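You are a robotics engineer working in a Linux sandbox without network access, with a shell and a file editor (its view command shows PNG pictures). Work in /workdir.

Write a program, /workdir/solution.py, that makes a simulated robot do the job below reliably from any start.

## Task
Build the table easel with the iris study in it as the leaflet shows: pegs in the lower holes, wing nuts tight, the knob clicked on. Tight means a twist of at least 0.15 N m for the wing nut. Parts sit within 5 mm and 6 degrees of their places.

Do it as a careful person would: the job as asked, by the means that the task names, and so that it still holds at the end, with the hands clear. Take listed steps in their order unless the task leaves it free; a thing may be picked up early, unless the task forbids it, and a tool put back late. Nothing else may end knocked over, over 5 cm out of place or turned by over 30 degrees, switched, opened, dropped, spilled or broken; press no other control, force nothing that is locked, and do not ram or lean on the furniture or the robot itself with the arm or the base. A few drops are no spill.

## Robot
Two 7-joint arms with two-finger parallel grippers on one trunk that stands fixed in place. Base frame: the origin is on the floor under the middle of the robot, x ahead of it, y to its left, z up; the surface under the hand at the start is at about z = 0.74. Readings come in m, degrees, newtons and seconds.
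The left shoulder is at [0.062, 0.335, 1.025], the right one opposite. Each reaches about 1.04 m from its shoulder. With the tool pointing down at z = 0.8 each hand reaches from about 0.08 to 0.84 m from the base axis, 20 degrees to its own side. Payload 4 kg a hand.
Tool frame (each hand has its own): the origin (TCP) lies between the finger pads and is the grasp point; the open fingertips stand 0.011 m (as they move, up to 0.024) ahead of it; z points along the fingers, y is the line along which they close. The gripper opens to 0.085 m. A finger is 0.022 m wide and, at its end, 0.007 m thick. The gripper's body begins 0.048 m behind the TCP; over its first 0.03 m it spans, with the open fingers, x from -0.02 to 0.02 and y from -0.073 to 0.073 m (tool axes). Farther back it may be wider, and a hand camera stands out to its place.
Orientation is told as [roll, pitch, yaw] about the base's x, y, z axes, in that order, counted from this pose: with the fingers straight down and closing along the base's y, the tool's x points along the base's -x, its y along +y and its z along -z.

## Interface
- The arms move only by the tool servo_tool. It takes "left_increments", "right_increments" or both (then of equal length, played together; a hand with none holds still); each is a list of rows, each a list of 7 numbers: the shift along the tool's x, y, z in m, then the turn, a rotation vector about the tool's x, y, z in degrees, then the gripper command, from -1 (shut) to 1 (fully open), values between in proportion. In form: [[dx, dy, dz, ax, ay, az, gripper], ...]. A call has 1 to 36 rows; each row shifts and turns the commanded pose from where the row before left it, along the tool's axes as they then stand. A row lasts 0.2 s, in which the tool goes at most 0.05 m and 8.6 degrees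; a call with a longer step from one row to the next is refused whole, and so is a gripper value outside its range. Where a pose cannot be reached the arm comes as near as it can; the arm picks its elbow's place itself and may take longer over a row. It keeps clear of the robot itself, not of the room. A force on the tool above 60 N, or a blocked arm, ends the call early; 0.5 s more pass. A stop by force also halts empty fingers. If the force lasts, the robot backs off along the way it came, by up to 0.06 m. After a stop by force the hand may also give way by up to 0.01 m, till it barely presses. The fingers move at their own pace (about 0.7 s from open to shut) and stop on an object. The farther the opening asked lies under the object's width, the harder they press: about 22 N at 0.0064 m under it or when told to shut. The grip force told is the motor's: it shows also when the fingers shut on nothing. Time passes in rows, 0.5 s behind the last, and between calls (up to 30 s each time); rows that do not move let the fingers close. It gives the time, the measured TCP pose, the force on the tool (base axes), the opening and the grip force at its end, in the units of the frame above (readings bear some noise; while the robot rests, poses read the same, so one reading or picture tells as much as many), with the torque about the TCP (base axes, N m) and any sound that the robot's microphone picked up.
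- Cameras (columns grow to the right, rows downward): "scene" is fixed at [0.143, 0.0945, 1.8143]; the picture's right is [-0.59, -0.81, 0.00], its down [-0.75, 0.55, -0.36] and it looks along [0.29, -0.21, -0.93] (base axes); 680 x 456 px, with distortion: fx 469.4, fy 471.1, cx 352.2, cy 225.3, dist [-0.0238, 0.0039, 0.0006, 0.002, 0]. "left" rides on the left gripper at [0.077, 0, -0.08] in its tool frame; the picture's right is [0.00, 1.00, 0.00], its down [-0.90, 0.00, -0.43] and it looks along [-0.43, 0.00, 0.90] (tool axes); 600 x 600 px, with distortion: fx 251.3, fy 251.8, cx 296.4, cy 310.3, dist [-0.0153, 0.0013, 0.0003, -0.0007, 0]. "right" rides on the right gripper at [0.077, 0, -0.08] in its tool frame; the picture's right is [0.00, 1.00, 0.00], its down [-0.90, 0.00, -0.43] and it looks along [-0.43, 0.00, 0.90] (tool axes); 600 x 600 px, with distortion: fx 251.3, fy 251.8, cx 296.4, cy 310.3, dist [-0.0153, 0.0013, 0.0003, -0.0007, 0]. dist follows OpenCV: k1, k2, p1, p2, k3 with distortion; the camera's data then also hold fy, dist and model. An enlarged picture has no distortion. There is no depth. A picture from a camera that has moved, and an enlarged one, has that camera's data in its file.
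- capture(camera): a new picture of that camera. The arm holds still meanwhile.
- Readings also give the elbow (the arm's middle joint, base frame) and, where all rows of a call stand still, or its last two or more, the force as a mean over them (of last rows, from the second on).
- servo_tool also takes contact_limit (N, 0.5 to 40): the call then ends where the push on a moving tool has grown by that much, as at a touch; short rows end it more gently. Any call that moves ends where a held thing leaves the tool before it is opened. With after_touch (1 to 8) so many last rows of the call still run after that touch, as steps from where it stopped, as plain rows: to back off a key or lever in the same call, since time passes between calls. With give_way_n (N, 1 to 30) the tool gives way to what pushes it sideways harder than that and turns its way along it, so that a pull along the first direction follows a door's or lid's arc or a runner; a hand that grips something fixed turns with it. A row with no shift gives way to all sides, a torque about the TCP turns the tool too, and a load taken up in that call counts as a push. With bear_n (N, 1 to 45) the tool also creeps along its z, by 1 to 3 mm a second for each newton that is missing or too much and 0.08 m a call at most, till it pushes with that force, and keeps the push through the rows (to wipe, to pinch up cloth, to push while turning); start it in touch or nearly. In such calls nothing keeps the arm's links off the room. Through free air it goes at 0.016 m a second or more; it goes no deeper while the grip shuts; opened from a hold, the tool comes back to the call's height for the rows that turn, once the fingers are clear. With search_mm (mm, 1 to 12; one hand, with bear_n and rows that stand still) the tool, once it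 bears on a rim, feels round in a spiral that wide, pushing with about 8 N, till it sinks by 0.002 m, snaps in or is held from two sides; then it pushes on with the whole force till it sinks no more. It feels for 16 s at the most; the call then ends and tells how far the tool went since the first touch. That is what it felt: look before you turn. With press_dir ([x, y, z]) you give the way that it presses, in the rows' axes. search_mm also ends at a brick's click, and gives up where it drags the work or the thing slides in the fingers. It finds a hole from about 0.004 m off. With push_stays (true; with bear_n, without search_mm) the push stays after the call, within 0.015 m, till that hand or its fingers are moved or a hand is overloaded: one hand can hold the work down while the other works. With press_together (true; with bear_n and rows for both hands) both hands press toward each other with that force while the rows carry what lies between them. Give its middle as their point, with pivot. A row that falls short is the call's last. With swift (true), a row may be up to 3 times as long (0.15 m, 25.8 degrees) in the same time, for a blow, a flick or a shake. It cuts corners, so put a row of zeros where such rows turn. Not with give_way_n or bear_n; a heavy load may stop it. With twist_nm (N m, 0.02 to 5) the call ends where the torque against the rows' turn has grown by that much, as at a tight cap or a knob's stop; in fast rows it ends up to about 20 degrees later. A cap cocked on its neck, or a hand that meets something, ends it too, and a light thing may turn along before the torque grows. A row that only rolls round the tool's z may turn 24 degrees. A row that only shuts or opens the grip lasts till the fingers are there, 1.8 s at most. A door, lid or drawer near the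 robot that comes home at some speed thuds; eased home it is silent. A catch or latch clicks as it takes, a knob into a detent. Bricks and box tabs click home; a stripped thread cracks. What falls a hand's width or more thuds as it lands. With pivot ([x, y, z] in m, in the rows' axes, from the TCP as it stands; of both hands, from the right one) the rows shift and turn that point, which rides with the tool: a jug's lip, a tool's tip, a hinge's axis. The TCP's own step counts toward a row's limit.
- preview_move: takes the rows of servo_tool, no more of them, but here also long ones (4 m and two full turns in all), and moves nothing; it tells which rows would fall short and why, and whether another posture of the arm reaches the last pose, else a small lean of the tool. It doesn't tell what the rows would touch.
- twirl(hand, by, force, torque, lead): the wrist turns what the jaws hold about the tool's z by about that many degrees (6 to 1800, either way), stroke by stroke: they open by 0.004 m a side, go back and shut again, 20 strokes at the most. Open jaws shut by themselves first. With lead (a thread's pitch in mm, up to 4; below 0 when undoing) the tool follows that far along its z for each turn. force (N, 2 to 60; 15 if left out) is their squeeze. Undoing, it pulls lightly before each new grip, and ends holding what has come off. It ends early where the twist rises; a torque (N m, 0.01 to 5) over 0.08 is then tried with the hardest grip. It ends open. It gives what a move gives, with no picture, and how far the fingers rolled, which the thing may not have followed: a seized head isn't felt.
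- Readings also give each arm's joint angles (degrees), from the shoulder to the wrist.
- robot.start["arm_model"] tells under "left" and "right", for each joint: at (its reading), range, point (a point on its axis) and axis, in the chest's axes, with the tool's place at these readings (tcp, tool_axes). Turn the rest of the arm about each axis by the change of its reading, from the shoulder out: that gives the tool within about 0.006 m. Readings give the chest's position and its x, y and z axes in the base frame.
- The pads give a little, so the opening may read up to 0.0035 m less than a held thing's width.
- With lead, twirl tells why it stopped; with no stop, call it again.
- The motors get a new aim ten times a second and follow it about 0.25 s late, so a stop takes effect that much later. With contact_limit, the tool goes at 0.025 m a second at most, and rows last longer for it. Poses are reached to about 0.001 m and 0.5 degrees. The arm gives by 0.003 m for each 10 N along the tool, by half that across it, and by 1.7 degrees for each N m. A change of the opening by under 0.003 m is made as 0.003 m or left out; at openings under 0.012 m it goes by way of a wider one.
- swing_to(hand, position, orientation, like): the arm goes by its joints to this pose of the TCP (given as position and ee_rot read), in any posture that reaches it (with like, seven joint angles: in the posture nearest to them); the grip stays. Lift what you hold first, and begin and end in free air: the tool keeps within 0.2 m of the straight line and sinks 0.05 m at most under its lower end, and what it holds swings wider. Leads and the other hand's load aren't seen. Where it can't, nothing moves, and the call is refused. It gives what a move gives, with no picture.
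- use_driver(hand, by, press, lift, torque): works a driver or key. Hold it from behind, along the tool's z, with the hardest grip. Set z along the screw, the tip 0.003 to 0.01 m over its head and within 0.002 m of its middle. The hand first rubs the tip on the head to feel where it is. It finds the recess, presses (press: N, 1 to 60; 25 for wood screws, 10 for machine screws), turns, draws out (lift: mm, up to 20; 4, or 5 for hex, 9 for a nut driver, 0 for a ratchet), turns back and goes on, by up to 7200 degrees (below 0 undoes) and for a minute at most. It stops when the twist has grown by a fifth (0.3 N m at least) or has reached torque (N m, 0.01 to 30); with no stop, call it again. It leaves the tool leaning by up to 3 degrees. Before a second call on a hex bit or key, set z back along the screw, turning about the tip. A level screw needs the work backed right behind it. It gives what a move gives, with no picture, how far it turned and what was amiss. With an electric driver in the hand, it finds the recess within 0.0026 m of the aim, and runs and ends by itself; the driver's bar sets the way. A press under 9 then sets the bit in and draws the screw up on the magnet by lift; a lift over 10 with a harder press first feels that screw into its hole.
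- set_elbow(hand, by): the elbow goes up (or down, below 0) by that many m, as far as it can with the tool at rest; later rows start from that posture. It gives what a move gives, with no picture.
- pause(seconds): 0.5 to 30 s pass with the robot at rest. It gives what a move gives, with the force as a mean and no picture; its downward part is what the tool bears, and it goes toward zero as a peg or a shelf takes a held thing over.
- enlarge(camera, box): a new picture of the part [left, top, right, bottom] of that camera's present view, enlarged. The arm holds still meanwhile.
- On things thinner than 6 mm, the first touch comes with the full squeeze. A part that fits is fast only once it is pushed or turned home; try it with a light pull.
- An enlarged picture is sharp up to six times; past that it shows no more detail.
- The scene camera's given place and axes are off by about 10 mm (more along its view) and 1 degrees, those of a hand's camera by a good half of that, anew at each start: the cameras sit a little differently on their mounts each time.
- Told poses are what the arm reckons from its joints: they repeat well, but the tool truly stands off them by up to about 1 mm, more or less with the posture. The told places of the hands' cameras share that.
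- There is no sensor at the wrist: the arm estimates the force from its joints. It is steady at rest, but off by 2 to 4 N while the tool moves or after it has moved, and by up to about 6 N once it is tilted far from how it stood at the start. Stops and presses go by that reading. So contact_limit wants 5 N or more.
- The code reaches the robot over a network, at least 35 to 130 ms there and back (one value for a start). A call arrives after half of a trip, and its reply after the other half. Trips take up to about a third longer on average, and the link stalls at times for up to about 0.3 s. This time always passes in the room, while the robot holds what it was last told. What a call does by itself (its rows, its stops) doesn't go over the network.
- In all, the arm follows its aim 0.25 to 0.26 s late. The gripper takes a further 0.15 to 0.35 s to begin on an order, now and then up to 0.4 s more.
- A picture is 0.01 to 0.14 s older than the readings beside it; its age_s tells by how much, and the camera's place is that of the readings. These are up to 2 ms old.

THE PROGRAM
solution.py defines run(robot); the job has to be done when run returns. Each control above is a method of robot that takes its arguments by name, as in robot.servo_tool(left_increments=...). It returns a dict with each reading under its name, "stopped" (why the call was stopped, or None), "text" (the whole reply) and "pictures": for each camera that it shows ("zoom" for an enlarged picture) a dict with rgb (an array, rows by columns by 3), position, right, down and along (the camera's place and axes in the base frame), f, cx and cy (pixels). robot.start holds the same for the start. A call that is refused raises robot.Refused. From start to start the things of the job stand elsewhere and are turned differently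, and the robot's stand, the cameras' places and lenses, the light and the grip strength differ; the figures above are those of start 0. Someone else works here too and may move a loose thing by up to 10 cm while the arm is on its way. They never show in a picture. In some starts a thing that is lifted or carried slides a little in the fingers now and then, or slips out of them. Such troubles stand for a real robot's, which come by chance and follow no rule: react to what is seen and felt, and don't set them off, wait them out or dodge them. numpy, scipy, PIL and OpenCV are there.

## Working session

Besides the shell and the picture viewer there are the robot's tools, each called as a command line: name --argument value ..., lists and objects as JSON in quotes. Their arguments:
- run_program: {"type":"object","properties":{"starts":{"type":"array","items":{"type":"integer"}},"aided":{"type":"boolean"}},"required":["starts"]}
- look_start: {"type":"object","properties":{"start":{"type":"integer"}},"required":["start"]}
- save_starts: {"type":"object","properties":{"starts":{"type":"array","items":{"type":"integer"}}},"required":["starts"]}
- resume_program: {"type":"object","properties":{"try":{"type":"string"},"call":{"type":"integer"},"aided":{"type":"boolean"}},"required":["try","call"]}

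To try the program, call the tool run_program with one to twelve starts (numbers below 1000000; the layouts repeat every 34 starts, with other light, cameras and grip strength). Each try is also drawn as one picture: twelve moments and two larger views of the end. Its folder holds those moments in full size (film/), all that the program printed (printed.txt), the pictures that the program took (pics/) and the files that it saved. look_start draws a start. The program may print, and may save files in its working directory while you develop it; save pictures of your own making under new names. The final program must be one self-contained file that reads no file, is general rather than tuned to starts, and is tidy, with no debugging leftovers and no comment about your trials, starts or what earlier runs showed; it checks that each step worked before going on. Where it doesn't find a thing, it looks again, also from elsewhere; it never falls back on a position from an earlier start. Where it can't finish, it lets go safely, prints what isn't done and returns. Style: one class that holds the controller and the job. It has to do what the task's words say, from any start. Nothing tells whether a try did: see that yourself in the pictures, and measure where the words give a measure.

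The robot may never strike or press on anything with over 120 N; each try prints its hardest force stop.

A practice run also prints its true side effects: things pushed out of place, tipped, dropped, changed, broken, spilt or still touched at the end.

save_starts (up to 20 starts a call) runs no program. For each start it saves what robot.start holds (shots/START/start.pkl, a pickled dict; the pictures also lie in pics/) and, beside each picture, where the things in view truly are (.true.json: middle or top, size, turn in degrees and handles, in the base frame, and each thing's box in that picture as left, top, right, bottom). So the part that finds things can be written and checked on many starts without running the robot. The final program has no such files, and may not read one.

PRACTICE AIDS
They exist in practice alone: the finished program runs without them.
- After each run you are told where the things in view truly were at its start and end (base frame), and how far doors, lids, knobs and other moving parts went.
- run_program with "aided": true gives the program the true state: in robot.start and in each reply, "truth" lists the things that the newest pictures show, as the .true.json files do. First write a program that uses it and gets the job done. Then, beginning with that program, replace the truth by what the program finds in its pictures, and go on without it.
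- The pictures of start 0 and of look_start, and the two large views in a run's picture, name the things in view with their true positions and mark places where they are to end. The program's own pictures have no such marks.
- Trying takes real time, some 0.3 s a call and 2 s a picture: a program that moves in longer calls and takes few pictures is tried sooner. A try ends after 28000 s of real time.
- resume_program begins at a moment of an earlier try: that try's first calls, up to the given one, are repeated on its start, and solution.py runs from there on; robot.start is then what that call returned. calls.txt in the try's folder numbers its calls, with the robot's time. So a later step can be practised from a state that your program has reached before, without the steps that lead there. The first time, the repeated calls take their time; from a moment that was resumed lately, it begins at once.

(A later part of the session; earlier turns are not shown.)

```bash
cd /workdir; cat src/s_handle.py
```

```text
    # ------------------------------------------------------------ taking parts and laying them down

    def pick(self, move):
        """Takes a part from the table and lifts it."""
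        hand, part, opening = move.hand, move.part, min(move.width + FINGER_ROOM, WIDE_OPEN)
        self.park(self.other(hand))
        hand.opening = min(hand.opening, opening)
        planned = part.pose @ move.tool
        self.travel(hand, moved(planned, LIFT * UP), move.pick)
        self.look_over(hand, part)
        self.glance()
        part.shunned.append((hand, move.tool))
        tool = part.pose @ move.tool
        way = [moved(tool, height * UP) for height in (0.05, 0.03, 0.015, 0.0)]
        gap = clearance(placed(hand_boxes(move.width, FINGER_ROOM), way), self.obstacles(part)).min()
        if gap < -0.0007 or track(hand.arm, self.joints(hand), way) is None:
            raise Trouble(f'the {part.name} has to be taken in another way')
        hand.opening, hand.escape = opening, [way[1], hand.aim]
        self.run_through(hand, [hand.aim, *straight(hand.aim, way[0], 0.02), *straight(way[0], way[1], 0.007)])
        if self.push(hand, moved(tool, -FLOOR_ROOM * UP * (part.name == 'nut'))) > 0.003:
            raise Trouble(f'the fingers met something on their way to the {part.name}')
        self.set_jaws(hand, 0.0)
        if not -0.0035 < self.reading(hand, 'opening') - move.width < 0.002:
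            self.set_jaws(hand, opening)
            self.lose(part)
            raise Trouble(f'the {part.name} did not come between the fingers')
        slip = inverse(self.tool(hand)) @ part.pose @ move.tool
        hand.hold = nudge((slip[0, 3], 0, slip[2, 3], 0, rotation_vector(slip[:3, :3])[1], 0)) @ inverse(move.tool)
        hand.load, hand.width = part, move.width
        hand.origin = Record(pose=part.pose, tool=tool, joints=move.pick)
        lifted = [moved(hand.aim, height * UP) for height in (0.004, 0.01, 0.025, 0.045, LIFT)]
        self.run_through(hand, lifted)
        hand.escape = []

    def check_hold(self, hand, around=np.zeros((0, 3))):
        """Measures anew how a part sits in the fingers, where it may have slid; returns the view if it can be made out."""
        part = hand.load
        view = self.picture(hand, np.vstack([apply(self.tool(hand) @ hand.hold, corners(part.sort.form.bounds)), around]), 20)
        part.pose = view.tool @ hand.hold
        pace = min(np.ptp(part.sort.form.bounds, axis=1).max() / 8, 0.008)
        starts = [start for side in (-1, 1) for start in (shift(x=side * pace), shift(z=side * pace), turn('y', side * 7))]
        pads = view.tool @ shift(0, 0, fingertip(hand.width) - 0.008)
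        result = self.refit([view], [part], pads, (3, 0.4, 3, 0.4, 4, 0.4), starts, 0.6 * pace)
        if result.count > 8 and result.share < 0.45:
            return None
        hand.hold = inverse(view.tool) @ part.pose
        return view

    def let_go(self, hand, way_out):
        part, hand.load = hand.load, None
        part.pose, hand.escape = self.tool(hand) @ hand.hold, [moved(hand.aim, way_out)]
        self.set_jaws(hand, hand.width + FINGER_ROOM)
        self.run_through(hand, [moved(hand.aim, way_out * share) for share in (0.06, 0.15, 0.3, 0.5, 0.75, 1)])
        hand.escape = []

    def lay(self, hand, goal, grasp, joints, lean=np.eye(4)):
        """Sets the held part down on the table, where it rights itself from its lean."""
        part = hand.load
        self.travel(hand, moved(goal @ grasp, LIFT * UP), joints)
        tool = goal @ inverse(hand.hold) if self.check_hold(hand) else goal @ grasp
        if apart(tool, goal @ grasp)[1] > 15 or track(hand.arm, self.joints(hand), straight(hand.aim, tool)) is None:
            tool = goal @ grasp
        spare = min(lowest(placed(hand_boxes(hand.width), tool))[0] - FLOOR_ROOM,
                    lowest(placed(part.sort.form.hull, tool @ hand.hold))[0] + 0.001) - self.height
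        tool, hand.escape = moved(tool, -min(spare, 0.001) * UP), [hand.aim]
        above = moved(tool, 0.05 * UP)
        self.run_through(hand, straight(hand.aim, above) + straight(above, moved(tool, 0.02 * UP), 0.015))
        self.push(hand, tool)
        self.let_go(hand, LIFT * UP)
        drift = self.centre(part) - apply(goal, part.sort.form.middle)
        part.pose, part.layings = moved(goal @ inverse(lean), drift * (1, 1, 0)), part.layings + 1
        self.look_over(hand, part)

    def shove(self, move):
        """Pushes a part along the table; afterwards it has to be found anew."""
        hand, part, (above, start, end, away) = move.hand, move.part, move.way
        self.bring(hand, above, move.pick)
        planned = self.centre(part)
        self.look_over(hand, part)
        self.set_jaws(hand, 0.0)
        start, hand.escape = moved(start, self.centre(part) - planned), [above]
        part.shoves += 1
        if self.push(hand, start) > 0.003:
            raise Trouble(f'the fingers met something on their way to the {part.name}')
        self.push(hand, end)
        self.run_through(hand, straight(hand.aim, away, 0.01))
        part.pose, hand.escape = move.goal, []
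        self.set_jaws(hand, WIDE_OPEN)
        self.lose(part)

    # ------------------------------------------------------------ seating a part

    def level(self):
        """Draws the measured easel toward its true form, standing flat on the table."""
        flat = shift(*self.site[:2, 3], self.height) @ turn('z', heading(self.site[:3, 0]))
        for part, step in zip(self.built(), LEAFLET):
            local = inverse(self.site) @ part.pose
            part.pose = flat @ (local if part.name == 'nut' else between(step.seat, local, 0.5))
        self.site, self.cover = flat, None

    def target(self, step):
        """The easel's frame as the parts that take a step's part tell it."""
        frames = [self.parts[number].pose @ inverse(LEAFLET[number].seat) for number, _ in step.mates]
        if len(frames) == 1:
            return frames[0]
        points = [apply(each, point) for each, (_, point) in zip(frames, step.mates)]
        middle = np.mean([point for _, point in step.mates], 0)
        return shift(*np.mean(points, 0)) @ turn('z', heading(points[1] - points[0])) @ shift(*-middle)

    def before_seat(self, move, offset):
        """The tool's pose with the held part at an offset from its seat."""
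        return self.target(move.step) @ shift(*offset) @ move.step.seat @ move.turn @ inverse(move.hand.hold)

    def entries(self, step):
        """Points round the places where a step's part enters the easel."""
        return np.concatenate([apply(self.site, point + corners(block(60, 60, 60))) for _, point in step.mates])

    def easel_groups(self):
        return [(self.built(), self.site, PLAY['sole'])] + [
            ([part], part.pose @ shift(0, 0, 0.02 * (part.name in ('upright', 'mast'))), PLAY[part.name])
            for part in self.built()[1:]]

    def measure(self, move, unrest=0.15, shove=0.0):
        """Measures the held part and the easel in one picture, adding to what the last pictures told.

        Meanwhile the parts may have used that share of their play, and the easel may have been shoved so far.
        """
        hand, part = move.hand, move.part
        points = apply(self.tool(hand) @ hand.hold, corners(part.sort.form.bounds))
        tall = np.ptp(points[:, 2]) > 0.1
        view = self.picture(hand, np.vstack([self.entries(move.step), points[:0] if tall else points]))
        part.pose = view.tool @ hand.hold
        if shove:
            lever = np.sign(move.step.seat[0, 3]) * 0.185
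            starts = [turn('z', np.degrees(way / lever)) for way in np.linspace(shove, 0, 3, endpoint=False)]
            self.refit([view], self.built(), self.site @ shift(-0.62 * lever), (1, 1, 0, 0, 0, 0.4), starts, 0.002)
        groups = [([part], view.tool, (1.5, 0.4, 1.5, 0.4, 2, 0.4))] + self.easel_groups()
        if self.cover is not None:
            groups = [(members, pivot, np.multiply(spread, unrest if k else 0.4))
                      for k, (members, pivot, spread) in enumerate(groups)]
        result = self.adjust([view], groups, 0.003, cover=self.cover)
        self.accept(result)
        self.cover, hand.hold = result.cover, inverse(view.tool) @ part.pose
        return result

    def across(self, step):
        """The two directions across a part's way into its seat, and the direction out of it."""
        out = self.site[:3, :3] @ unit(step.leads[0])
        return np.array([self.site[:3, 0], np.cross(out, self.site[:3, 0])]), out

    def insight(self, move, tool):
        """For each part that takes the held one, how much a picture from this pose would tell of its place."""
        hand, step = move.hand, move.step
        view = Record(**{**vars(hand.lens), 'pose': tool @ hand.camera @ hand.mount,
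                         'blockers': [(hand_boxes(hand.width)[:9], tool, 0.0),
                                      (move.part.sort.form.solids, tool @ hand.hold, -0.001)]})
        tables = []
        for number, point in step.mates:
            mate = self.parts[number]
            others = [(part.sort.form.solids, part.pose, -0.0004) for part in self.built() if part is not mate]
            samples = edge_samples(view, mate.sort.form, mate.pose, others, 3)
            points = apply(mate.pose, samples.points)
            near = np.linalg.norm(points - apply(self.site, point), axis=1) < 0.045
            rows = np.array([((project(view, points + MM * side) - samples.uv) * samples.normal).sum(1)[near]
                             for side in self.across(step)[0]])
            tables.append(rows @ rows.T)
        return np.array(tables)

    def peek(self, move):
        """Where the held part hides the places it has to enter, looks at them from beside."""
        hand, step = move.hand, move.step
        known = self.insight(move, hand.aim)

        def doubt(tables):
            return (1 / (1 + np.linalg.eigvalsh(tables))).sum()

        if np.linalg.eigvalsh(known).min() > 6:
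            return
        outer = self.before_seat(move, step.leads[-1])
        self.run_through(hand, straight(hand.aim, outer, 0.015))
        fixed = np.concatenate([self.obstacles(move.part), self.arm_boxes(self.other(hand))])
        choices = []
        for x, y in itertools.product((-0.14, -0.07, 0, 0.07, 0.14), (-0.06, 0, 0.06)):
            pose = moved(outer, self.site[:3, :3] @ (x, y, 0))
            way = straight(outer, pose, 0.01)
            path = track(hand.arm, self.joints(hand), way[3::4] + way[-1:])
            boxes = np.concatenate([placed(hand_boxes(hand.width), way), placed(move.part.sort.form.hull, way @ hand.hold)], 1)
            if path is not None and path[:, 3].min() > 15 and clearance(boxes, fixed).min() > 0.01:
                choices.append((pose, self.insight(move, pose)))
        for _ in range(2):
            pose, tables = min(choices, key=lambda choice: doubt(known + choice[1]), default=(outer, 0))
            if np.linalg.eigvalsh(known).min() > 6 or doubt(known + tables) > 0.7 * doubt(known):
                break
            self.run_through(hand, straight(hand.aim, outer, 0.03) + straight(outer, pose, 0.03))
            hand.escape, known = [outer], known + tables
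            self.measure(move)
        self.run_through(hand, straight(hand.aim, self.before_seat(move, step.leads[-1]), 0.03))

    def approach(self, move):
        """Brings the held part before its seat, and measures both."""
        hand, step = move.hand, move.step
        lead = self.site[:3, :3] @ step.leads[-1]
        self.travel(hand, moved(move.goal @ move.tool, lead), move.place)
        self.level()
        view = self.check_hold(hand, self.entries(step))
        if view is None:
            raise Trouble(f'the {move.part.name} sits askew in the fingers')
        result = self.refit([view], self.built(), self.site, (3, 3, 1, 0, 0, 1.5), [], 0.006)
        if result.count > 20 and result.share < 0.5:
            raise Trouble('the easel is not where it was')
        self.level()
        way = [self.before_seat(move, offset) for offset in (*step.leads[::-1], (0, 0, 0))]
        if (clearance(placed(hand_boxes(hand.width), way), self.obstacles(move.part)).min() < -0.002
                or track(hand.arm, self.joints(hand), straight(hand.aim, way[1]) + straight(*way[1:])) is None):
            raise Trouble(f'the {move.part.name} cannot be seated as it sits in the fingers')
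        hand.escape = [way[0]]
        self.run_through(hand, straight(hand.aim, way[0], 0.01) + straight(way[0], way[1], 0.01))
        self.measure(move)
        self.peek(move)
        self.run_through(hand, straight(hand.aim, self.before_seat(move, step.leads[0]), 0.01))

    def off_seat(self, move):
        """How far the held part is from its seat."""
        return (self.tool(move.hand) - self.before_seat(move, (0, 0, 0)))[:3, 3]

    def drive(self, move, offset):
        """Pushes the held part gently along its way, so far off its middle; returns where it caught, if it did.

        A peg that catches shoves the light easel along unfelt. So it goes in by stages, with a look after each.
        """
        hand, peg, out = move.hand, move.step.name == 'peg', self.across(move.step)[1]
        for stage in (0.012, 0.006, -0.0005) if peg else (-0.002,):
            self.push(hand, moved(self.before_seat(move, (0, 0, 0)), offset + stage * out))
            off = self.off_seat(move)
            if off @ out < max(stage, 0) + 0.0025:
                self.measure(move, 0.7, 0.006 * peg)
                if self.off_seat(move) @ out < max(stage, 0) + (0.0025 if peg else 0.0035):
                    continue
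            back = np.linalg.norm(move.step.leads[0]) - self.off_seat(move) @ out if peg else 0.005
            self.run_through(hand, straight(hand.aim, moved(hand.aim, back * out), 0.005))
            self.measure(move, 0.7, -0.006 * peg)
            return off
        return None

    def insert(self, move):
        """Brings the held part into its seat; where it catches, tries the likeliest place beside."""
        hand, step = move.hand, move.step
        sides, out = self.across(step)
        sight = sides @ unit(apply(self.site, step.mates[0][1]) - (hand.aim @ hand.camera)[:3, 3])
        doubt = 0.00087 ** 2 * (np.eye(2) + 2 * np.outer(sight, sight))
        offsets = plane_grid(np.zeros(3), 0.00301, 0.0001)[..., :2]
        belief = (1 + (offsets @ np.linalg.inv(doubt) * offsets).sum(2)) ** -2.5
        self.measure(move)
        for attempt in range(10):
            chance = ndimage.gaussian_filter(ndimage.uniform_filter(belief, 11), 2.5)
            offset = offsets.reshape(-1, 2)[chance.argmax()] @ sides
            aim = moved(self.before_seat(move, (0, 0, 0)), offset + out * (self.off_seat(move) @ out))
            hand.escape = [self.before_seat(move, lead) for lead in step.leads]
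            for _ in range(1 if attempt else 2):
                self.run_through(hand, [moved(aim, out * more * MM) for more in (5, 5, 2, -1)])
            self.run_through(hand, [moved(aim, 0.003 * out)] * 2)
            caught = self.drive(move, offset)
            if caught is None:
                return
            belief *= 1 - 0.85 / (1 + np.exp((np.abs(offsets - sides @ caught).max(2) - 0.0005) / 0.0001))
        raise Trouble(f'the {move.part.name} does not go into its seat')

    def enter(self, part):
        """Counts a part as built in."""
        number = self.number(part)
        self.parts[number], self.parts[self.done] = self.parts[self.done], part
        seat = self.site @ LEAFLET[self.done].seat
        if part.name != 'nut':
            part.pose = min(part.pose @ part.sort.alike, key=lambda pose: apart(pose, seat)[1])
        self.done += 1

    def seat(self, move):
        hand, part = move.hand, move.part
        self.approach(move)
        self.insert(move)
        self.let_go(hand, move.exit)
        self.enter(part)
        if not self.is_seated([self.picture(hand, apply(part.pose, corners(part.sort.form.bounds + (-0.03, 0.03))))]):
            raise Trouble(f'the {part.name} is not seen in its seat')

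    def is_seated(self, views):
        """Measures the easel in the views; tells whether nothing speaks against its last part being in its seat."""
        part, step = self.built()[-1], LEAFLET[self.done - 1]
        result = self.adjust(views, self.easel_groups(), 0.003)
        count, share = result.seen[id(part)]
        if count >= 12 and share < 0.4:
            return False
        self.accept(result)
        return np.linalg.norm((part.pose - self.site @ step.seat)[:2, 3]) < 0.005

    # ------------------------------------------------------------ making fast

    def see_from_above(self, hand, part, heading_doubt):
        """Measures the easel and a part on its top; returns the part's height in the easel."""
        view = self.picture(hand, apply(part.pose, corners(block(70, 70, (-20, 30)))))
        groups = [([part], part.pose, (0.7, 0.7, 1.5, 0, 0, heading_doubt)), (self.built(), self.site, (1.5, 1.5, 0.5, 0, 0, 0.5))]
        result = self.adjust([view], groups, 0.003)
        if result.seen[id(part)][1] < 0.35:
            raise Trouble(f'the {part.name} is not seen in its seat')
        self.accept(result)
        return (inverse(self.site) @ part.pose)[2, 3]

    def tighten(self, nut):
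        """Turns a wing nut down with the pads as paddles, half a turn a stroke, till the twist is well over what is asked."""
        def spot():
            return np.array([*nut.pose[:2, 3], self.site[2, 3] + PADDLE_HEIGHT])

        def centred():
            """The pose straight over the nut, with the tool's heading as it is."""
            return shift(*spot()) @ turn('z', heading(-hand.aim[:3, 0])) @ frame(FINGERS_DOWN) @ shift(0, 0, -fingertip(0.01))

        wings = heading(nut.pose[:3, 0])
        stand = self.from_above(spot(), (wings, wings + 180), self.obstacles(nut), CLEAR_OF_WINGS, (-140, 45))
        if stand is None:
            raise Trouble('the nut is out of reach from above')
        hand = stand.hand
        self.bring(hand, moved(stand.pose, 0.025 * UP), stand.joints)
        self.set_jaws(hand, CLEAR_OF_WINGS)
        self.see_from_above(hand, nut, 8)
        hand.escape = [hand.aim]
        self.run_through(hand, [moved(centred(), 0.018 * UP)])
        if self.push(hand, centred()) > 0.003:
            raise Trouble('the fingers met something beside the nut')
        self.set_jaws(hand, PADDLE_OPENING)
        strokes, wary, turned = 0, 0, max(90 + self.joints(hand)[6] * hand.arm.signs[6], 0)
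        for _ in range(120):
            if turned > (230 if wary else 170):
                strokes, turned = strokes + 1, turned - 180
                nut.pose = (shift(*nut.pose[:2, 3], max(nut.pose[2, 3] - 0.0005, self.site[2, 3] + TIGHT_HEIGHT))
                            @ turn('z', heading(hand.aim[:3, 0]) + 32))
                back = [(0, CLEAR_OF_WINGS)] + [(-22.5, CLEAR_OF_WINGS)] * 8
                if strokes % 4 == 1:
                    self.twist(hand, back)
                    self.see_from_above(hand, nut, 10)
                    self.run_through(hand, [moved(centred(), 0.003 * UP), centred()])
                    back = []
                self.twist(hand, back + [(0, PADDLE_OPENING)])
            if wary:
                angle, stopped = self.twist(hand, [(5, PADDLE_OPENING), (0, PADDLE_OPENING)])
            else:
                rows = int((180 - turned) / 20.5) + 1
                angle, stopped = self.twist(hand, [((180 - turned) / rows, PADDLE_OPENING)] * rows, twist_nm=0.25)
            squeeze, turned = self.reading(hand, 'gripper_force'), turned + angle
            if squeeze > TIGHT_SQUEEZE or strokes > 20:
                break
            if stopped:
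                self.run_through(hand, [centred()])
            wary = 4 if stopped or squeeze > 1.6 else max(wary - 1, 0)
        nut.pose = shift(*nut.pose[:2, 3], self.site[2, 3] + TIGHT_HEIGHT) @ turn('z', heading(hand.aim[:3, 0]) + 38)
        self.set_jaws(hand, CLEAR_OF_WINGS)
        self.run_through(hand, straight(hand.aim, moved(hand.aim, 0.03 * UP), 0.01))
        hand.escape = []
        if self.see_from_above(hand, nut, 12) > TIGHT_HEIGHT + 0.002 or squeeze <= TIGHT_SQUEEZE:
            raise Trouble('the nut is not tight yet')
        nut.fast = True

    def click_on(self, knob):
        """Presses the knob down with the shut fingertips till it clicks."""
        def spot():
            return apply(knob.pose, (0, 0, knob.sort.form.bounds[2, 1]))

        stand = self.from_above(spot(), range(0, 360, 15), self.obstacles(knob), 0.0)
        if stand is None:
            raise Trouble('the knob is out of reach from above')
        hand, planned = stand.hand, spot()
        self.bring(hand, moved(stand.pose, 0.025 * UP), stand.joints)
        self.see_from_above(hand, knob, 0)
        self.set_jaws(hand, 0.0)
        pose, hand.escape = moved(stand.pose, spot() - planned), [hand.aim]
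        self.run_through(hand, [moved(pose, height * UP) for height in (0.02, 0.012, 0.005)])
        self.push(hand, moved(pose, -0.002 * UP))
        for _ in range(14):
            if self.clicked or self.reading(hand, 'force')[2] > 32:
                break
            self.run_through(hand, [moved(hand.aim, -0.0015 * UP)] * 3)
        pressed = self.reading(hand, 'force')[2] > 32
        self.run_through(hand, straight(hand.aim, hand.escape[0], 0.01))
        hand.escape = []
        self.set_jaws(hand, CLEAR_OF_WINGS)
        self.see_from_above(hand, knob, 0)
        if not self.clicked and not pressed:
            raise Trouble('the knob has not clicked')
        knob.fast = True
```

```bash
cd /workdir; cat src/o_plan.py
```

```text
    # ------------------------------------------------------------ choosing grasps

    def obstacles(self, without=None):
        return np.concatenate([*self.fixtures.values()] + [hull_at(part.sort, part.pose) for part in self.parts
                                                           if part is not without and part.pose is not None])

    def standing(self, number):
        """The obstacles that cannot be cleared away when the step of this number is due."""
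        boxes = [*self.fixtures.values()] + [hull_at(KINDS[step.name], self.site @ step.seat) for step in LEAFLET[:number]]
        study = self.parts[STUDY]
        return np.concatenate(boxes + ([hull_at(study.sort, study.pose)] if number < STUDY and study.pose is not None else []))

    def options(self, hand, sort, poses, index, fixed, leads=()):
        """Which of the grasps the hand can have on a part at the pose beside each, and at what cost.

        Without leads, the part goes straight up from the table and so does the empty hand. With them,
        it passes these offsets, and the empty hand may also draw back along the fingers.
        """
        grasps, arm = grasps_of(sort), hand.arm
        tools = poses @ grasps.tool[index]
        on_table, leads = not len(leads), np.array(leads if len(leads) else [LIFT * UP])
        wrists = tools[:, :3, 3] - tools[:, :3, 2] * arm.lengths[2] - arm.shoulder
        far = np.maximum(np.linalg.norm(wrists, axis=1), np.linalg.norm(wrists + leads[-1], axis=1))
        which = np.nonzero((tools[:, 2, 2] < 0.3) & (far < 0.729))[0]
        boxes = placed(grasps.boxes[index[which]], tools[which])
        fine = (lowest(boxes[:, :4]) > self.height + FLOOR_ROOM) & (lowest(boxes[:, 4:]) > self.height + 0.004)
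        which, boxes = which[fine], boxes[fine]

        def gaps(boxes, offsets, against, far):
            moving = boxes.copy()
            moving[:, :, 3] += np.reshape(offsets, (-1, 1, 3))
            return clearance(moving, against, far)

        gap = np.full(len(which), 0.006)
        corners_of_way = np.vstack([np.zeros(3), leads])
        for a, b in zip(corners_of_way, leads):
            for offset in np.linspace(a, b, int(np.linalg.norm(b - a) / 0.022) + 2):
                gap = np.minimum(gap, gaps(boxes, offset, fixed, 0.006))
                which, boxes, gap = which[gap > 0.0008], boxes[gap > 0.0008], gap[gap > 0.0008]
        own = placed(grasps.boxes[index[which]], grasps.tool[index[which]])
        exits = np.full((len(which), 3), np.nan)
        for way in ([UP * np.ones((len(which), 1))] if on_table else [UP * np.ones((len(which), 1)), -tools[which, :3, 2]]):
            free = np.ones(len(which), bool)
            for length in np.array([0.2, 0.5, 1.0]) * LIFT:
                in_part = np.einsum('nji,nj->ni', poses[which, :3, :3], way * length)
                needed = 0.006 if length == LIFT else -0.0003
                free &= gaps(own, in_part, placed(sort.form.body, np.eye(4))[0], 0.007) > needed
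                if not on_table:
                    free &= gaps(boxes, way * length, fixed, 0.002) > 0.0008
            exits[free] = way[free] * LIFT
        fine = np.isfinite(exits[:, 0])
        which, gap, exits = which[fine], gap[fine], exits[fine]
        joints = postures(arm, tools[which])
        cost, ends = strain(arm, joints), []
        for offset in [leads[-1]] + [exits] * (not on_table):
            there = tools[which]
            there[:, :3, 3] += offset
            ends.append(postures(arm, there))
            cost = np.where(np.abs(ends[-1] - joints).max(2) < 70, np.maximum(cost, strain(arm, ends[-1])), np.inf)
        best = np.argsort(cost, 1)[:, :8]
        cost = np.take_along_axis(cost, best, 1)
        cost += ((1 - gap / 0.006) ** 2 * 1.5 + 0.5 * (1 + tools[which, 2, 2]))[:, None]
        fine = np.isfinite(cost[:, 0])
        return Record(hand=hand, which=which[fine], index=index[which][fine], pose=poses[which][fine], exit=exits[fine],
                      cost=cost[fine], joints=np.take_along_axis(ends[0], best[..., None], 1)[fine])

    def all_options(self, hand, sort, poses, index, fixed, leads=()):
        """The options for each of the grasps at each of the poses."""
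        poses = np.reshape(poses, (-1, 4, 4))
        return self.options(hand, sort, np.repeat(poses, len(index), 0), np.tile(index, len(poses)), fixed, leads)

    def picks(self, part, fixed):
        """For each hand, the options for taking a part from where it lies; those like a grasp that failed cost more."""
        grasps = grasps_of(part.sort)
        found = [self.all_options(hand, part.sort, part.pose, np.arange(len(grasps.cost)), fixed) for hand in self.hands]
        for picks, (hand, tool) in itertools.product(found, part.shunned):
            unlike = (grasps.tool[picks.index] - tool)[:, :3] / (0.5, 0.5, 0.5, 0.025)
            picks.cost += (3 if hand is picks.hand else 1) * np.exp(-(unlike ** 2).sum((1, 2)))[:, None]
        return found

    def cheapest(self, part, picks, places, fixed, extra=None):
        """The best move that takes a part by one of the picks and sets it down by one of the places."""
        hand, grasps = picks.hand, grasps_of(part.sort)
        row = np.full(len(grasps.cost), -1)
        row[picks.index] = np.arange(len(picks.index))
        k = np.nonzero(row[places.index] >= 0)[0]
        base = grasps.cost[places.index[k]] + (0 if extra is None else extra[k])
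        order = np.argsort(base + places.cost[k, 0] + picks.cost[row[places.index[k]], 0])[:400]
        k, base = k[order], base[order]
        i = row[places.index[k]]
        a, b = np.nan_to_num(picks.joints[i][:, :, None]), np.nan_to_num(places.joints[k][:, None])
        cost = base[:, None, None] + picks.cost[i][:, :, None] + places.cost[k][:, None]
        cost = cost + np.abs(a - b).max(3) / 150 + 2 * (a[..., 5] * b[..., 5] < 0)
        cost += np.abs(a - self.joints(hand)).max(3) / 400
        for flat in np.argsort(cost, None)[:60]:
            n, p, q = np.unravel_index(flat, cost.shape)
            links = link_boxes(hand.arm, [a[n, p, 0], b[n, 0, q]])[:, 1:]
            if np.isfinite(cost[n, p, q]) and clearance(links, fixed).min() > 0.03 and lowest(links).min() > self.height + 0.03:
                grasp = picks.index[i[n]]
                return Record(part=part, hand=hand, tool=grasps.tool[grasp], width=grasps.width[grasp], pick=a[n, p, 0],
                              place=b[n, 0, q], goal=places.pose[k[n]], exit=places.exit[k[n]], cost=cost[n, p, q],
                              step=None, lean=np.eye(4))
        return None

    @staticmethod
    def varied(sort, index, costs, *rests):
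        """Some of the cheapest grasps, all unlike, that suit the part lying in each of these ways."""
        grasps = grasps_of(sort)
        index = index[np.argsort(grasps.cost[index] + costs)]
        for rest in rests:
            tools = rest @ grasps.tool[index]
            index = index[(lowest(placed(grasps.boxes[index], tools)) > FLOOR_ROOM) & (tools[:, 2, 2] < -0.1)]
        keys = np.round(np.hstack([grasps.tool[index, :3, 2] * 9, grasps.tool[index, :3, 1] * 9,
                                   grasps.tool[index, :3, 3] / 0.05]))
        return index[np.sort(np.unique(keys, axis=0, return_index=True)[1])][:24]

    def seatings(self, hand, step, fixed, index=None):
        """The options for setting a step's part in its seat in the easel."""
        sort, grasps = KINDS[step.name], grasps_of(KINDS[step.name])
        index = np.arange(len(grasps.cost)) if index is None else index
        index = index[grasps.cost[index] < WEAK]
        if step.name == 'nut':
            index = index[grasps.tool[index, 2, 0] > -0.8]
        if step.name == 'knob':
            index = index[grasps.tool[index, 2, 2] < -0.85][:400]
        for point in step.sights:
            tools = grasps.tool[index]
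            seen = apply(inverse(CAMERA), np.einsum('nji,nj->ni', tools[:, :3, :3], point - tools[:, :3, 3]))
            index = index[(seen[:, 1] < 0.58 * seen[:, 2]) & (seen[:, 1] > -seen[:, 2])]
        turns = np.array([turn('z', a) for a in range(0, 360, 15)]) if step.name == 'nut' else sort.alike
        return self.all_options(hand, sort, self.site @ step.seat @ turns, index, fixed, step.leads @ self.site[:3, :3].T)

    def spots(self, part, rest, fixed):
        """For one free spot on the table after another, the poses that the part may be laid in there."""
        xy = np.stack(np.meshgrid(np.arange(0.24, 0.9, 0.02), np.arange(-0.6, 0.5, 0.02)), -1).reshape(-1, 2)
        points = np.column_stack([xy, np.full(len(xy), self.height + 0.004)])
        fixed = np.concatenate([fixed, self.reserved] + [each.room for each in self.loose() if each is not part])
        dots = placed(np.zeros((1, 3, 2)), np.array([shift(*p) for p in points]))
        room = np.minimum(clearance(dots, fixed, 0.07), self.within(points) + 0.01)
        cost = np.linalg.norm(xy - HANDY, axis=1) / 0.1 - room / 0.025 + np.where(room > 0.025, 0, np.inf)
        while np.isfinite(cost.min()):
            spot = xy[cost.argmin()]
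            cost[np.linalg.norm(xy - spot, axis=1) < 0.03] = np.inf
            poses = np.array([shift(*spot, self.height) @ turn('z', yaw) @ rest for yaw in range(0, 360, 20)])
            gap = clearance(placed(part.sort.form.hull, poses), fixed, 0.03)
            edge = np.array([self.within(apply(pose, corners(part.sort.form.bounds))).min() for pose in poses])
            fine = (gap > 0.016) & (edge > 0.015)
            if fine.any():
                yield poses[fine], (0.03 - gap[fine]) / 0.02

    def within(self, points):
        """How far points lie inside the table's edges."""
        local = apply(inverse(self.table.pose), points)
        return np.min([local[..., 0], self.table.depth - local[..., 0], -local[..., 1]], 0)

    def direct_move(self, part, step, picks, fixed):
        """The best move that takes a part straight to its seat."""
        moves = [self.cheapest(part, pick, self.seatings(pick.hand, step, fixed, pick.index), fixed) for pick in picks]
        move = min(filter(None, moves), key=lambda move: move.cost, default=None)
        if move:
            move.step, move.turn = step, rigid(inverse(self.site @ step.seat) @ move.goal)
        return move

    def next_move(self, part, step):
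        """The move that seats a part or, if there is no good one, lays it down so that there will be one."""
        fixed = self.obstacles(part)
        picks = self.picks(part, fixed)
        direct = self.direct_move(part, step, picks, fixed)
        if step.name == 'study' or direct and direct.cost < 6 + 3 * part.layings:
            return direct
        staged = self.staging(part, step, picks, fixed, fixed)
        return direct if direct and (not staged or staged.cost + 1 > direct.cost) else staged

    def clearing(self, part):
        """The move that lays a part aside for later."""
        fixed, number = self.obstacles(part), self.last_use(part)
        later = np.concatenate([fixed, self.standing(number)])
        return None if number == STUDY else self.staging(part, LEAFLET[number], self.picks(part, fixed), fixed, later)

    @staticmethod
    def last_use(part):
        return max(number for number, step in enumerate(LEAFLET) if step.name == part.name)

    def staging(self, part, step, picks, fixed, later):
        """The best move to a spot on the table from which the part gets on to its seat, among the later obstacles."""
        sort, grasps = part.sort, grasps_of(part.sort)
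        every = np.arange(len(grasps.cost))
        seatings = [self.seatings(hand, step, later, every) for hand in self.hands]
        layings = sorted(sort.layings, key=lambda laying: -round(3 * laying[0][2, :3] @ step.seat[2, :3]))
        for rank, (rest, lean) in enumerate(layings):
            firsts = [(pick, self.varied(sort, pick.index, pick.cost[:, 0], rest @ lean)) for pick in picks]
            seconds = []
            for seating in seatings:
                costs = np.full(len(every), np.inf)
                np.minimum.at(costs, seating.index, grasps.cost[seating.index] + seating.cost[:, 0])
                seconds.append((seating.hand, self.varied(sort, seating.index, seating.cost[:, 0], rest), costs))
            if rank and not any(len(index) for _, index, _ in seconds):
                seconds = [(hand, self.varied(sort, every, 0, rest, layings[0][0]), grasps.cost + 3) for hand in self.hands]
            firsts, seconds = ([entry for entry in entries if len(entry[1])] for entries in (firsts, seconds))
            best, found = None, 0
            for poses, crowding in itertools.islice(self.spots(part, rest, later), 30) if firsts and seconds else ():
                then = np.full(len(poses), np.inf)
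                for hand, index, costs in seconds:
                    again = self.all_options(hand, sort, poses, index, later)
                    np.minimum.at(then, again.which // len(index), costs[again.index] + again.cost[:, 0])
                fine = np.isfinite(then)
                for pick, index in firsts if fine.any() else ():
                    places = self.all_options(pick.hand, sort, poses[fine] @ lean, index, fixed)
                    move = self.cheapest(part, pick, places, fixed, (then + crowding)[fine][places.which // len(index)])
                    if move:
                        found += 1
                        best = move if best is None or move.cost < best.cost else best
                if best and best.cost < 4 + 0.5 * found:
                    break
            if best:
                best.lean = lean
                return best
        return None

    def pick_cost(self, sort, pose, fixed):
        """What it would cost to take a part that lies so among these obstacles."""
        grasps, least = grasps_of(sort), np.inf
        for picks in (self.all_options(hand, sort, pose, np.arange(len(grasps.cost)), fixed) for hand in self.hands):
            cost = grasps.cost[picks.index, None] + picks.cost
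            best = np.unravel_index(np.argsort(cost, None)[:200], cost.shape)
            links = link_boxes(picks.hand.arm, np.nan_to_num(picks.joints[best]))[:, 1:]
            least = min(least, cost[best][clearance(links, fixed) > 0.04].min(initial=np.inf))
        return least

    def is_hemmed_in(self, part):
        """Whether a loose part lies where the easel is to stand, or so that it would be hard to take later."""
        key = np.round(np.array([part.pose, self.site]) / 0.01).tobytes()
        if part.hemmed[0] != key:
            gap = clearance(hull_at(part.sort, part.pose)[None], placed(EASEL_ROOM, self.site)[0])[0]
            now, later = (self.pick_cost(part.sort, part.pose, self.standing(n)) for n in (0, self.last_use(part)))
            part.hemmed = key, gap < 0.006 or later > max(now + 0.8, 3.5)
        return part.hemmed[1]

    def making_room(self, part, attempt, depth=1):
        """The move that clears away a loose part without which the attempt would find a move for this one."""
        others = [each for each in self.loose() if each is not part and each.name != 'study' and each.layings < 4]
        others.sort(key=lambda each: np.linalg.norm(self.centre(each) - self.centre(part)))
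        homes = [each.pose for each in others]
        for absent in [[each] for each in others] + [others]:
            for each in absent:
                each.pose = None
            move = attempt()
            for each, home in zip(others, homes):
                each.pose = home
            if move:
                hands = placed(hand_boxes(move.width, FINGER_ROOM), np.array([part.pose, move.goal]) @ move.tool)
                part.room = np.concatenate([*hands, grown(hull_at(part.sort, move.goal), 0.02)])
                for each in absent:
                    if len(absent) == 1 or clearance(hull_at(each.sort, each.pose)[None], part.room)[0] < 0.005:
                        move = self.clearing(each) or depth and self.making_room(each, lambda: self.clearing(each), 0)
                        if move:
                            return move
        return None

    def shoving(self, part):
        """The move that pushes a part along the table with the shut fingertips, to where it is easier to take."""
        fixed, shut, best = self.obstacles(part), hand_boxes(0.0), None
        tools = np.array([turn('z', yaw) @ turn('y', lean) @ turn('z', roll) @ frame(FINGERS_DOWN) for yaw, lean, roll
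                          in itertools.product(range(0, 360, 15), (0, 20, 40, 55), range(0, 360, 90))])
        tools[:, :2, 3] = self.centre(part)[:2] - tools[:, :2, 2] * fingertip(0.0)
        tools[:, 2, 3] = self.height + 0.002 - lowest(placed(shut, tools))
        for yaw, length in itertools.product(range(0, 360, 20), (0.05, 0.1)):
            along, starts = turn('z', yaw)[:3, 0], tools.copy()
            slide = np.array([moved(part.pose, along * way) for way in np.linspace(0.02, length + 0.015, 6)])
            if (clearance(placed(part.sort.form.hull, slide), fixed).min() < 0.006
                    or self.within(apply(slide[-1], corners(part.sort.form.bounds))).min() < 0.04):
                continue
            for _ in range(60):
                starts[clearance(placed(shut, starts), hull_at(part.sort, part.pose)) < 0.005, :3, 3] -= 0.003 * along
            offsets = [LIFT * UP, 0.03 * UP, *np.outer(np.linspace(0, length, 6), along), length * along + LIFT * UP]
            ways = np.array([shift(*offset) @ starts for offset in offsets])
            ways = ways[:, np.min([clearance(placed(shut, poses), fixed, 0.01) for poses in ways], 0) > 0.005]
            goal = moved(part.pose, length * along)
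            turned = [about(goal[:3, 3], turn('z', angle)) @ goal for angle in (-40, 0, 40) if part.sort.small or not angle]
            then = np.mean([min(self.pick_cost(part.sort, pose, fixed), 12) for pose in turned]) if ways.size else 12
            for hand in self.hands if then < 12 else ():
                first, *others = (postures(hand.arm, ways[k]) for k in (0, 2, -2, -1))
                cost = np.max([strain(hand.arm, q) + 99 * ~(np.abs(q - first).max(2) < 60) for q in (first, *others)], 0)
                cost += (then + 10 * length + 3 * np.maximum(-ways[0, :, :3, 2] @ along, 0) + ways[0, :, 2, 2])[:, None]
                i, k = np.unravel_index(cost.argmin(), cost.shape)
                if cost[i, k] < (best.cost if best else 50):
                    best = Record(part=part, hand=hand, way=ways[[0, 2, -2, -1], i], pick=first[i, k], goal=goal,
                                  cost=cost[i, k], tool=None)
        return best

    def plan(self):
        """The next move: one that makes room where room is needed, else one that brings the step's part on."""
        step = LEAFLET[self.done]
        hemmed = sorted(filter(self.is_hemmed_in, self.loose()), key=lambda part: part.name != step.name)
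        own = [part for part in hemmed[:1] if part.name == step.name]
        move = first_of(self.clearing(part) for part in hemmed[len(own):] if part.layings < 3)
        if move:
            return move
        twins = [part for part in self.loose() if part.name == step.name]
        moves = [move for move in (self.next_move(part, step) for part in twins) if move]
        if moves:
            return min(moves, key=lambda move: move.cost + 2 * (move.step is None) - 9 * any(move.part is p for p in own))
        move = (first_of(self.making_room(part, lambda: self.next_move(part, step)) for part in twins)
                or first_of(self.shoving(part) for part in twins + hemmed if part.shoves < 3 and part.name != 'study'))
        if move is None:
            for part in twins:
                self.disbelieve(part)
            raise Trouble(f'there is no way to bring the {step.name} to its seat')
        return move

    # ------------------------------------------------------------ choosing the site

    def from_above(self, point, headings, fixed, opening, rolls=(-180, 180)):
        """The best hand, pose and posture for having the fingertips straight down on a point; None if there is none."""
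        poses = np.array([shift(*point) @ turn('z', yaw) @ frame(FINGERS_DOWN) @ shift(0, 0, -fingertip(0.01))
                          for yaw in headings])
        blocked = clearance(placed(hand_boxes(opening)[2:], poses), fixed) < 0.002
        best = Record(cost=np.inf)
        for hand in self.hands:
            joints = postures(hand.arm, shift(0, 0, 0.025) @ poses)
            cost = strain(hand.arm, joints) + np.abs(np.nan_to_num(joints) - self.joints(hand)).max(2) / 200
            roll = joints[..., 6] * hand.arm.signs[6]
            cost[blocked[:, None] | (roll < rolls[0]) | (roll > rolls[1])] = np.inf
            i, k = np.unravel_index(cost.argmin(), cost.shape)
            if cost[i, k] < best.cost:
                best = Record(cost=cost[i, k], hand=hand, pose=poses[i], joints=joints[i, k])
        return best if np.isfinite(best.cost) else None

    def rehearse(self, budget):
        """What building at the site would cost, as far as the budget goes, and the boxes that the hands would need."""
        total, zones = 0.0, [placed(EASEL_ROOM, self.site)[0]]
        for number in (15, 10, 11, STUDY, 8, 5, 6, 12, 7, 14, 9, 3, 4, 1, 2):
            step, fixed = LEAFLET[number], self.standing(number)
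            grasps, part = grasps_of(KINDS[step.name]), self.parts[number]
            if number == STUDY and part.pose is not None:
                move = self.direct_move(part, step, self.picks(part, fixed), fixed)
                total += 0.3 * move.cost if move else 30
                continue
            good = np.nonzero(grasps.cost < 1.6)[0]
            seatings = [self.seatings(hand, step, fixed, good[::1 + len(good) // 1300 * 2]) for hand in self.hands]
            costs = np.concatenate([grasps.cost[each.index] + each.cost[:, 0] for each in seatings])
            total += 0.3 * np.sort(costs)[:6].mean() if len(costs) else 30
            if len(costs):
                index, pose = (np.concatenate([getattr(each, field) for each in seatings])[costs.argmin()]
                               for field in ('index', 'pose'))
                zones.append(placed(grasps.boxes[index], pose @ grasps.tool[index])[0])
            if not part.fast:
                point = apply(self.site, (step.seat[0, 3], 0, KNOB_TOP if step.name == 'knob' else PADDLE_HEIGHT))
                stand = self.from_above(point, range(0, 360, 45), fixed, CLEAR_OF_WINGS)
                total += 0.5 * stand.cost if stand else 30
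            if total > budget:
                break
        zones = np.concatenate(zones)
        return total, zones[lowest(zones[:, None]) < self.height + 0.06]

    def sites(self):
        """Yields the places where the easel might stand, each with the cost of getting the sole there and making room."""
        sole = self.parts[0]
        others = [hull_at(part.sort, part.pose) for part in self.loose() if part is not sole]

        def in_the_way(poses):
            return sum(clearance(placed(EASEL_ROOM, poses), boxes, 0.01) < 0.006 for boxes in others)

        for pose in sole.pose @ sole.sort.alike if sole.pose[2, 2] > 0.9 else ():
            yield pose, 0.8 * in_the_way(pose)[0]
        poses = np.array([shift(x, y, self.height) @ turn('z', yaw) for x in np.arange(0.36, 0.64, 0.025)
                          for y in np.arange(-0.45, 0.25, 0.025) for yaw in range(-180, 1, 15)])
        poses = poses[[self.within(apply(pose, corners(block(214, (-88, 78), 0)))).min() > 0.03 for pose in poses]]
        room = clearance(placed(EASEL_ROOM, poses), self.standing(0), 0.12)
        effort = 2.5 + 0.8 * in_the_way(poses)
        promise = effort + np.linalg.norm(poses[:, :2, 3] - HANDY, axis=1) / 0.12 - room / 0.05 - poses[:, 0, 1]
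        promise[room < 0.03] = np.inf
        for _ in range(8):
            if np.isfinite(promise.min()):
                best = promise.argmin()
                yield poses[best], effort[best]
                promise[np.abs((poses - poses[best]) / (0.6, 0.6, 0.6, 0.06)).max((1, 2)) < 1] = np.inf

    def choose_site(self):
        """Settles where the easel will stand: where the sole lies, unless another place is worth the work."""
        best = Record(cost=np.inf)
        for self.site, effort in self.sites():
            cost, zones = self.rehearse(best.cost - effort)
            if cost + effort < best.cost:
                best = Record(cost=cost + effort, site=self.site, zones=zones)
        self.site, self.reserved, sole = best.site, best.zones, self.parts[0]
        if min(np.abs(self.site - pose).max() for pose in sole.pose @ sole.sort.alike) < 1e-6:
            sole.pose, self.done = self.site, 1
```

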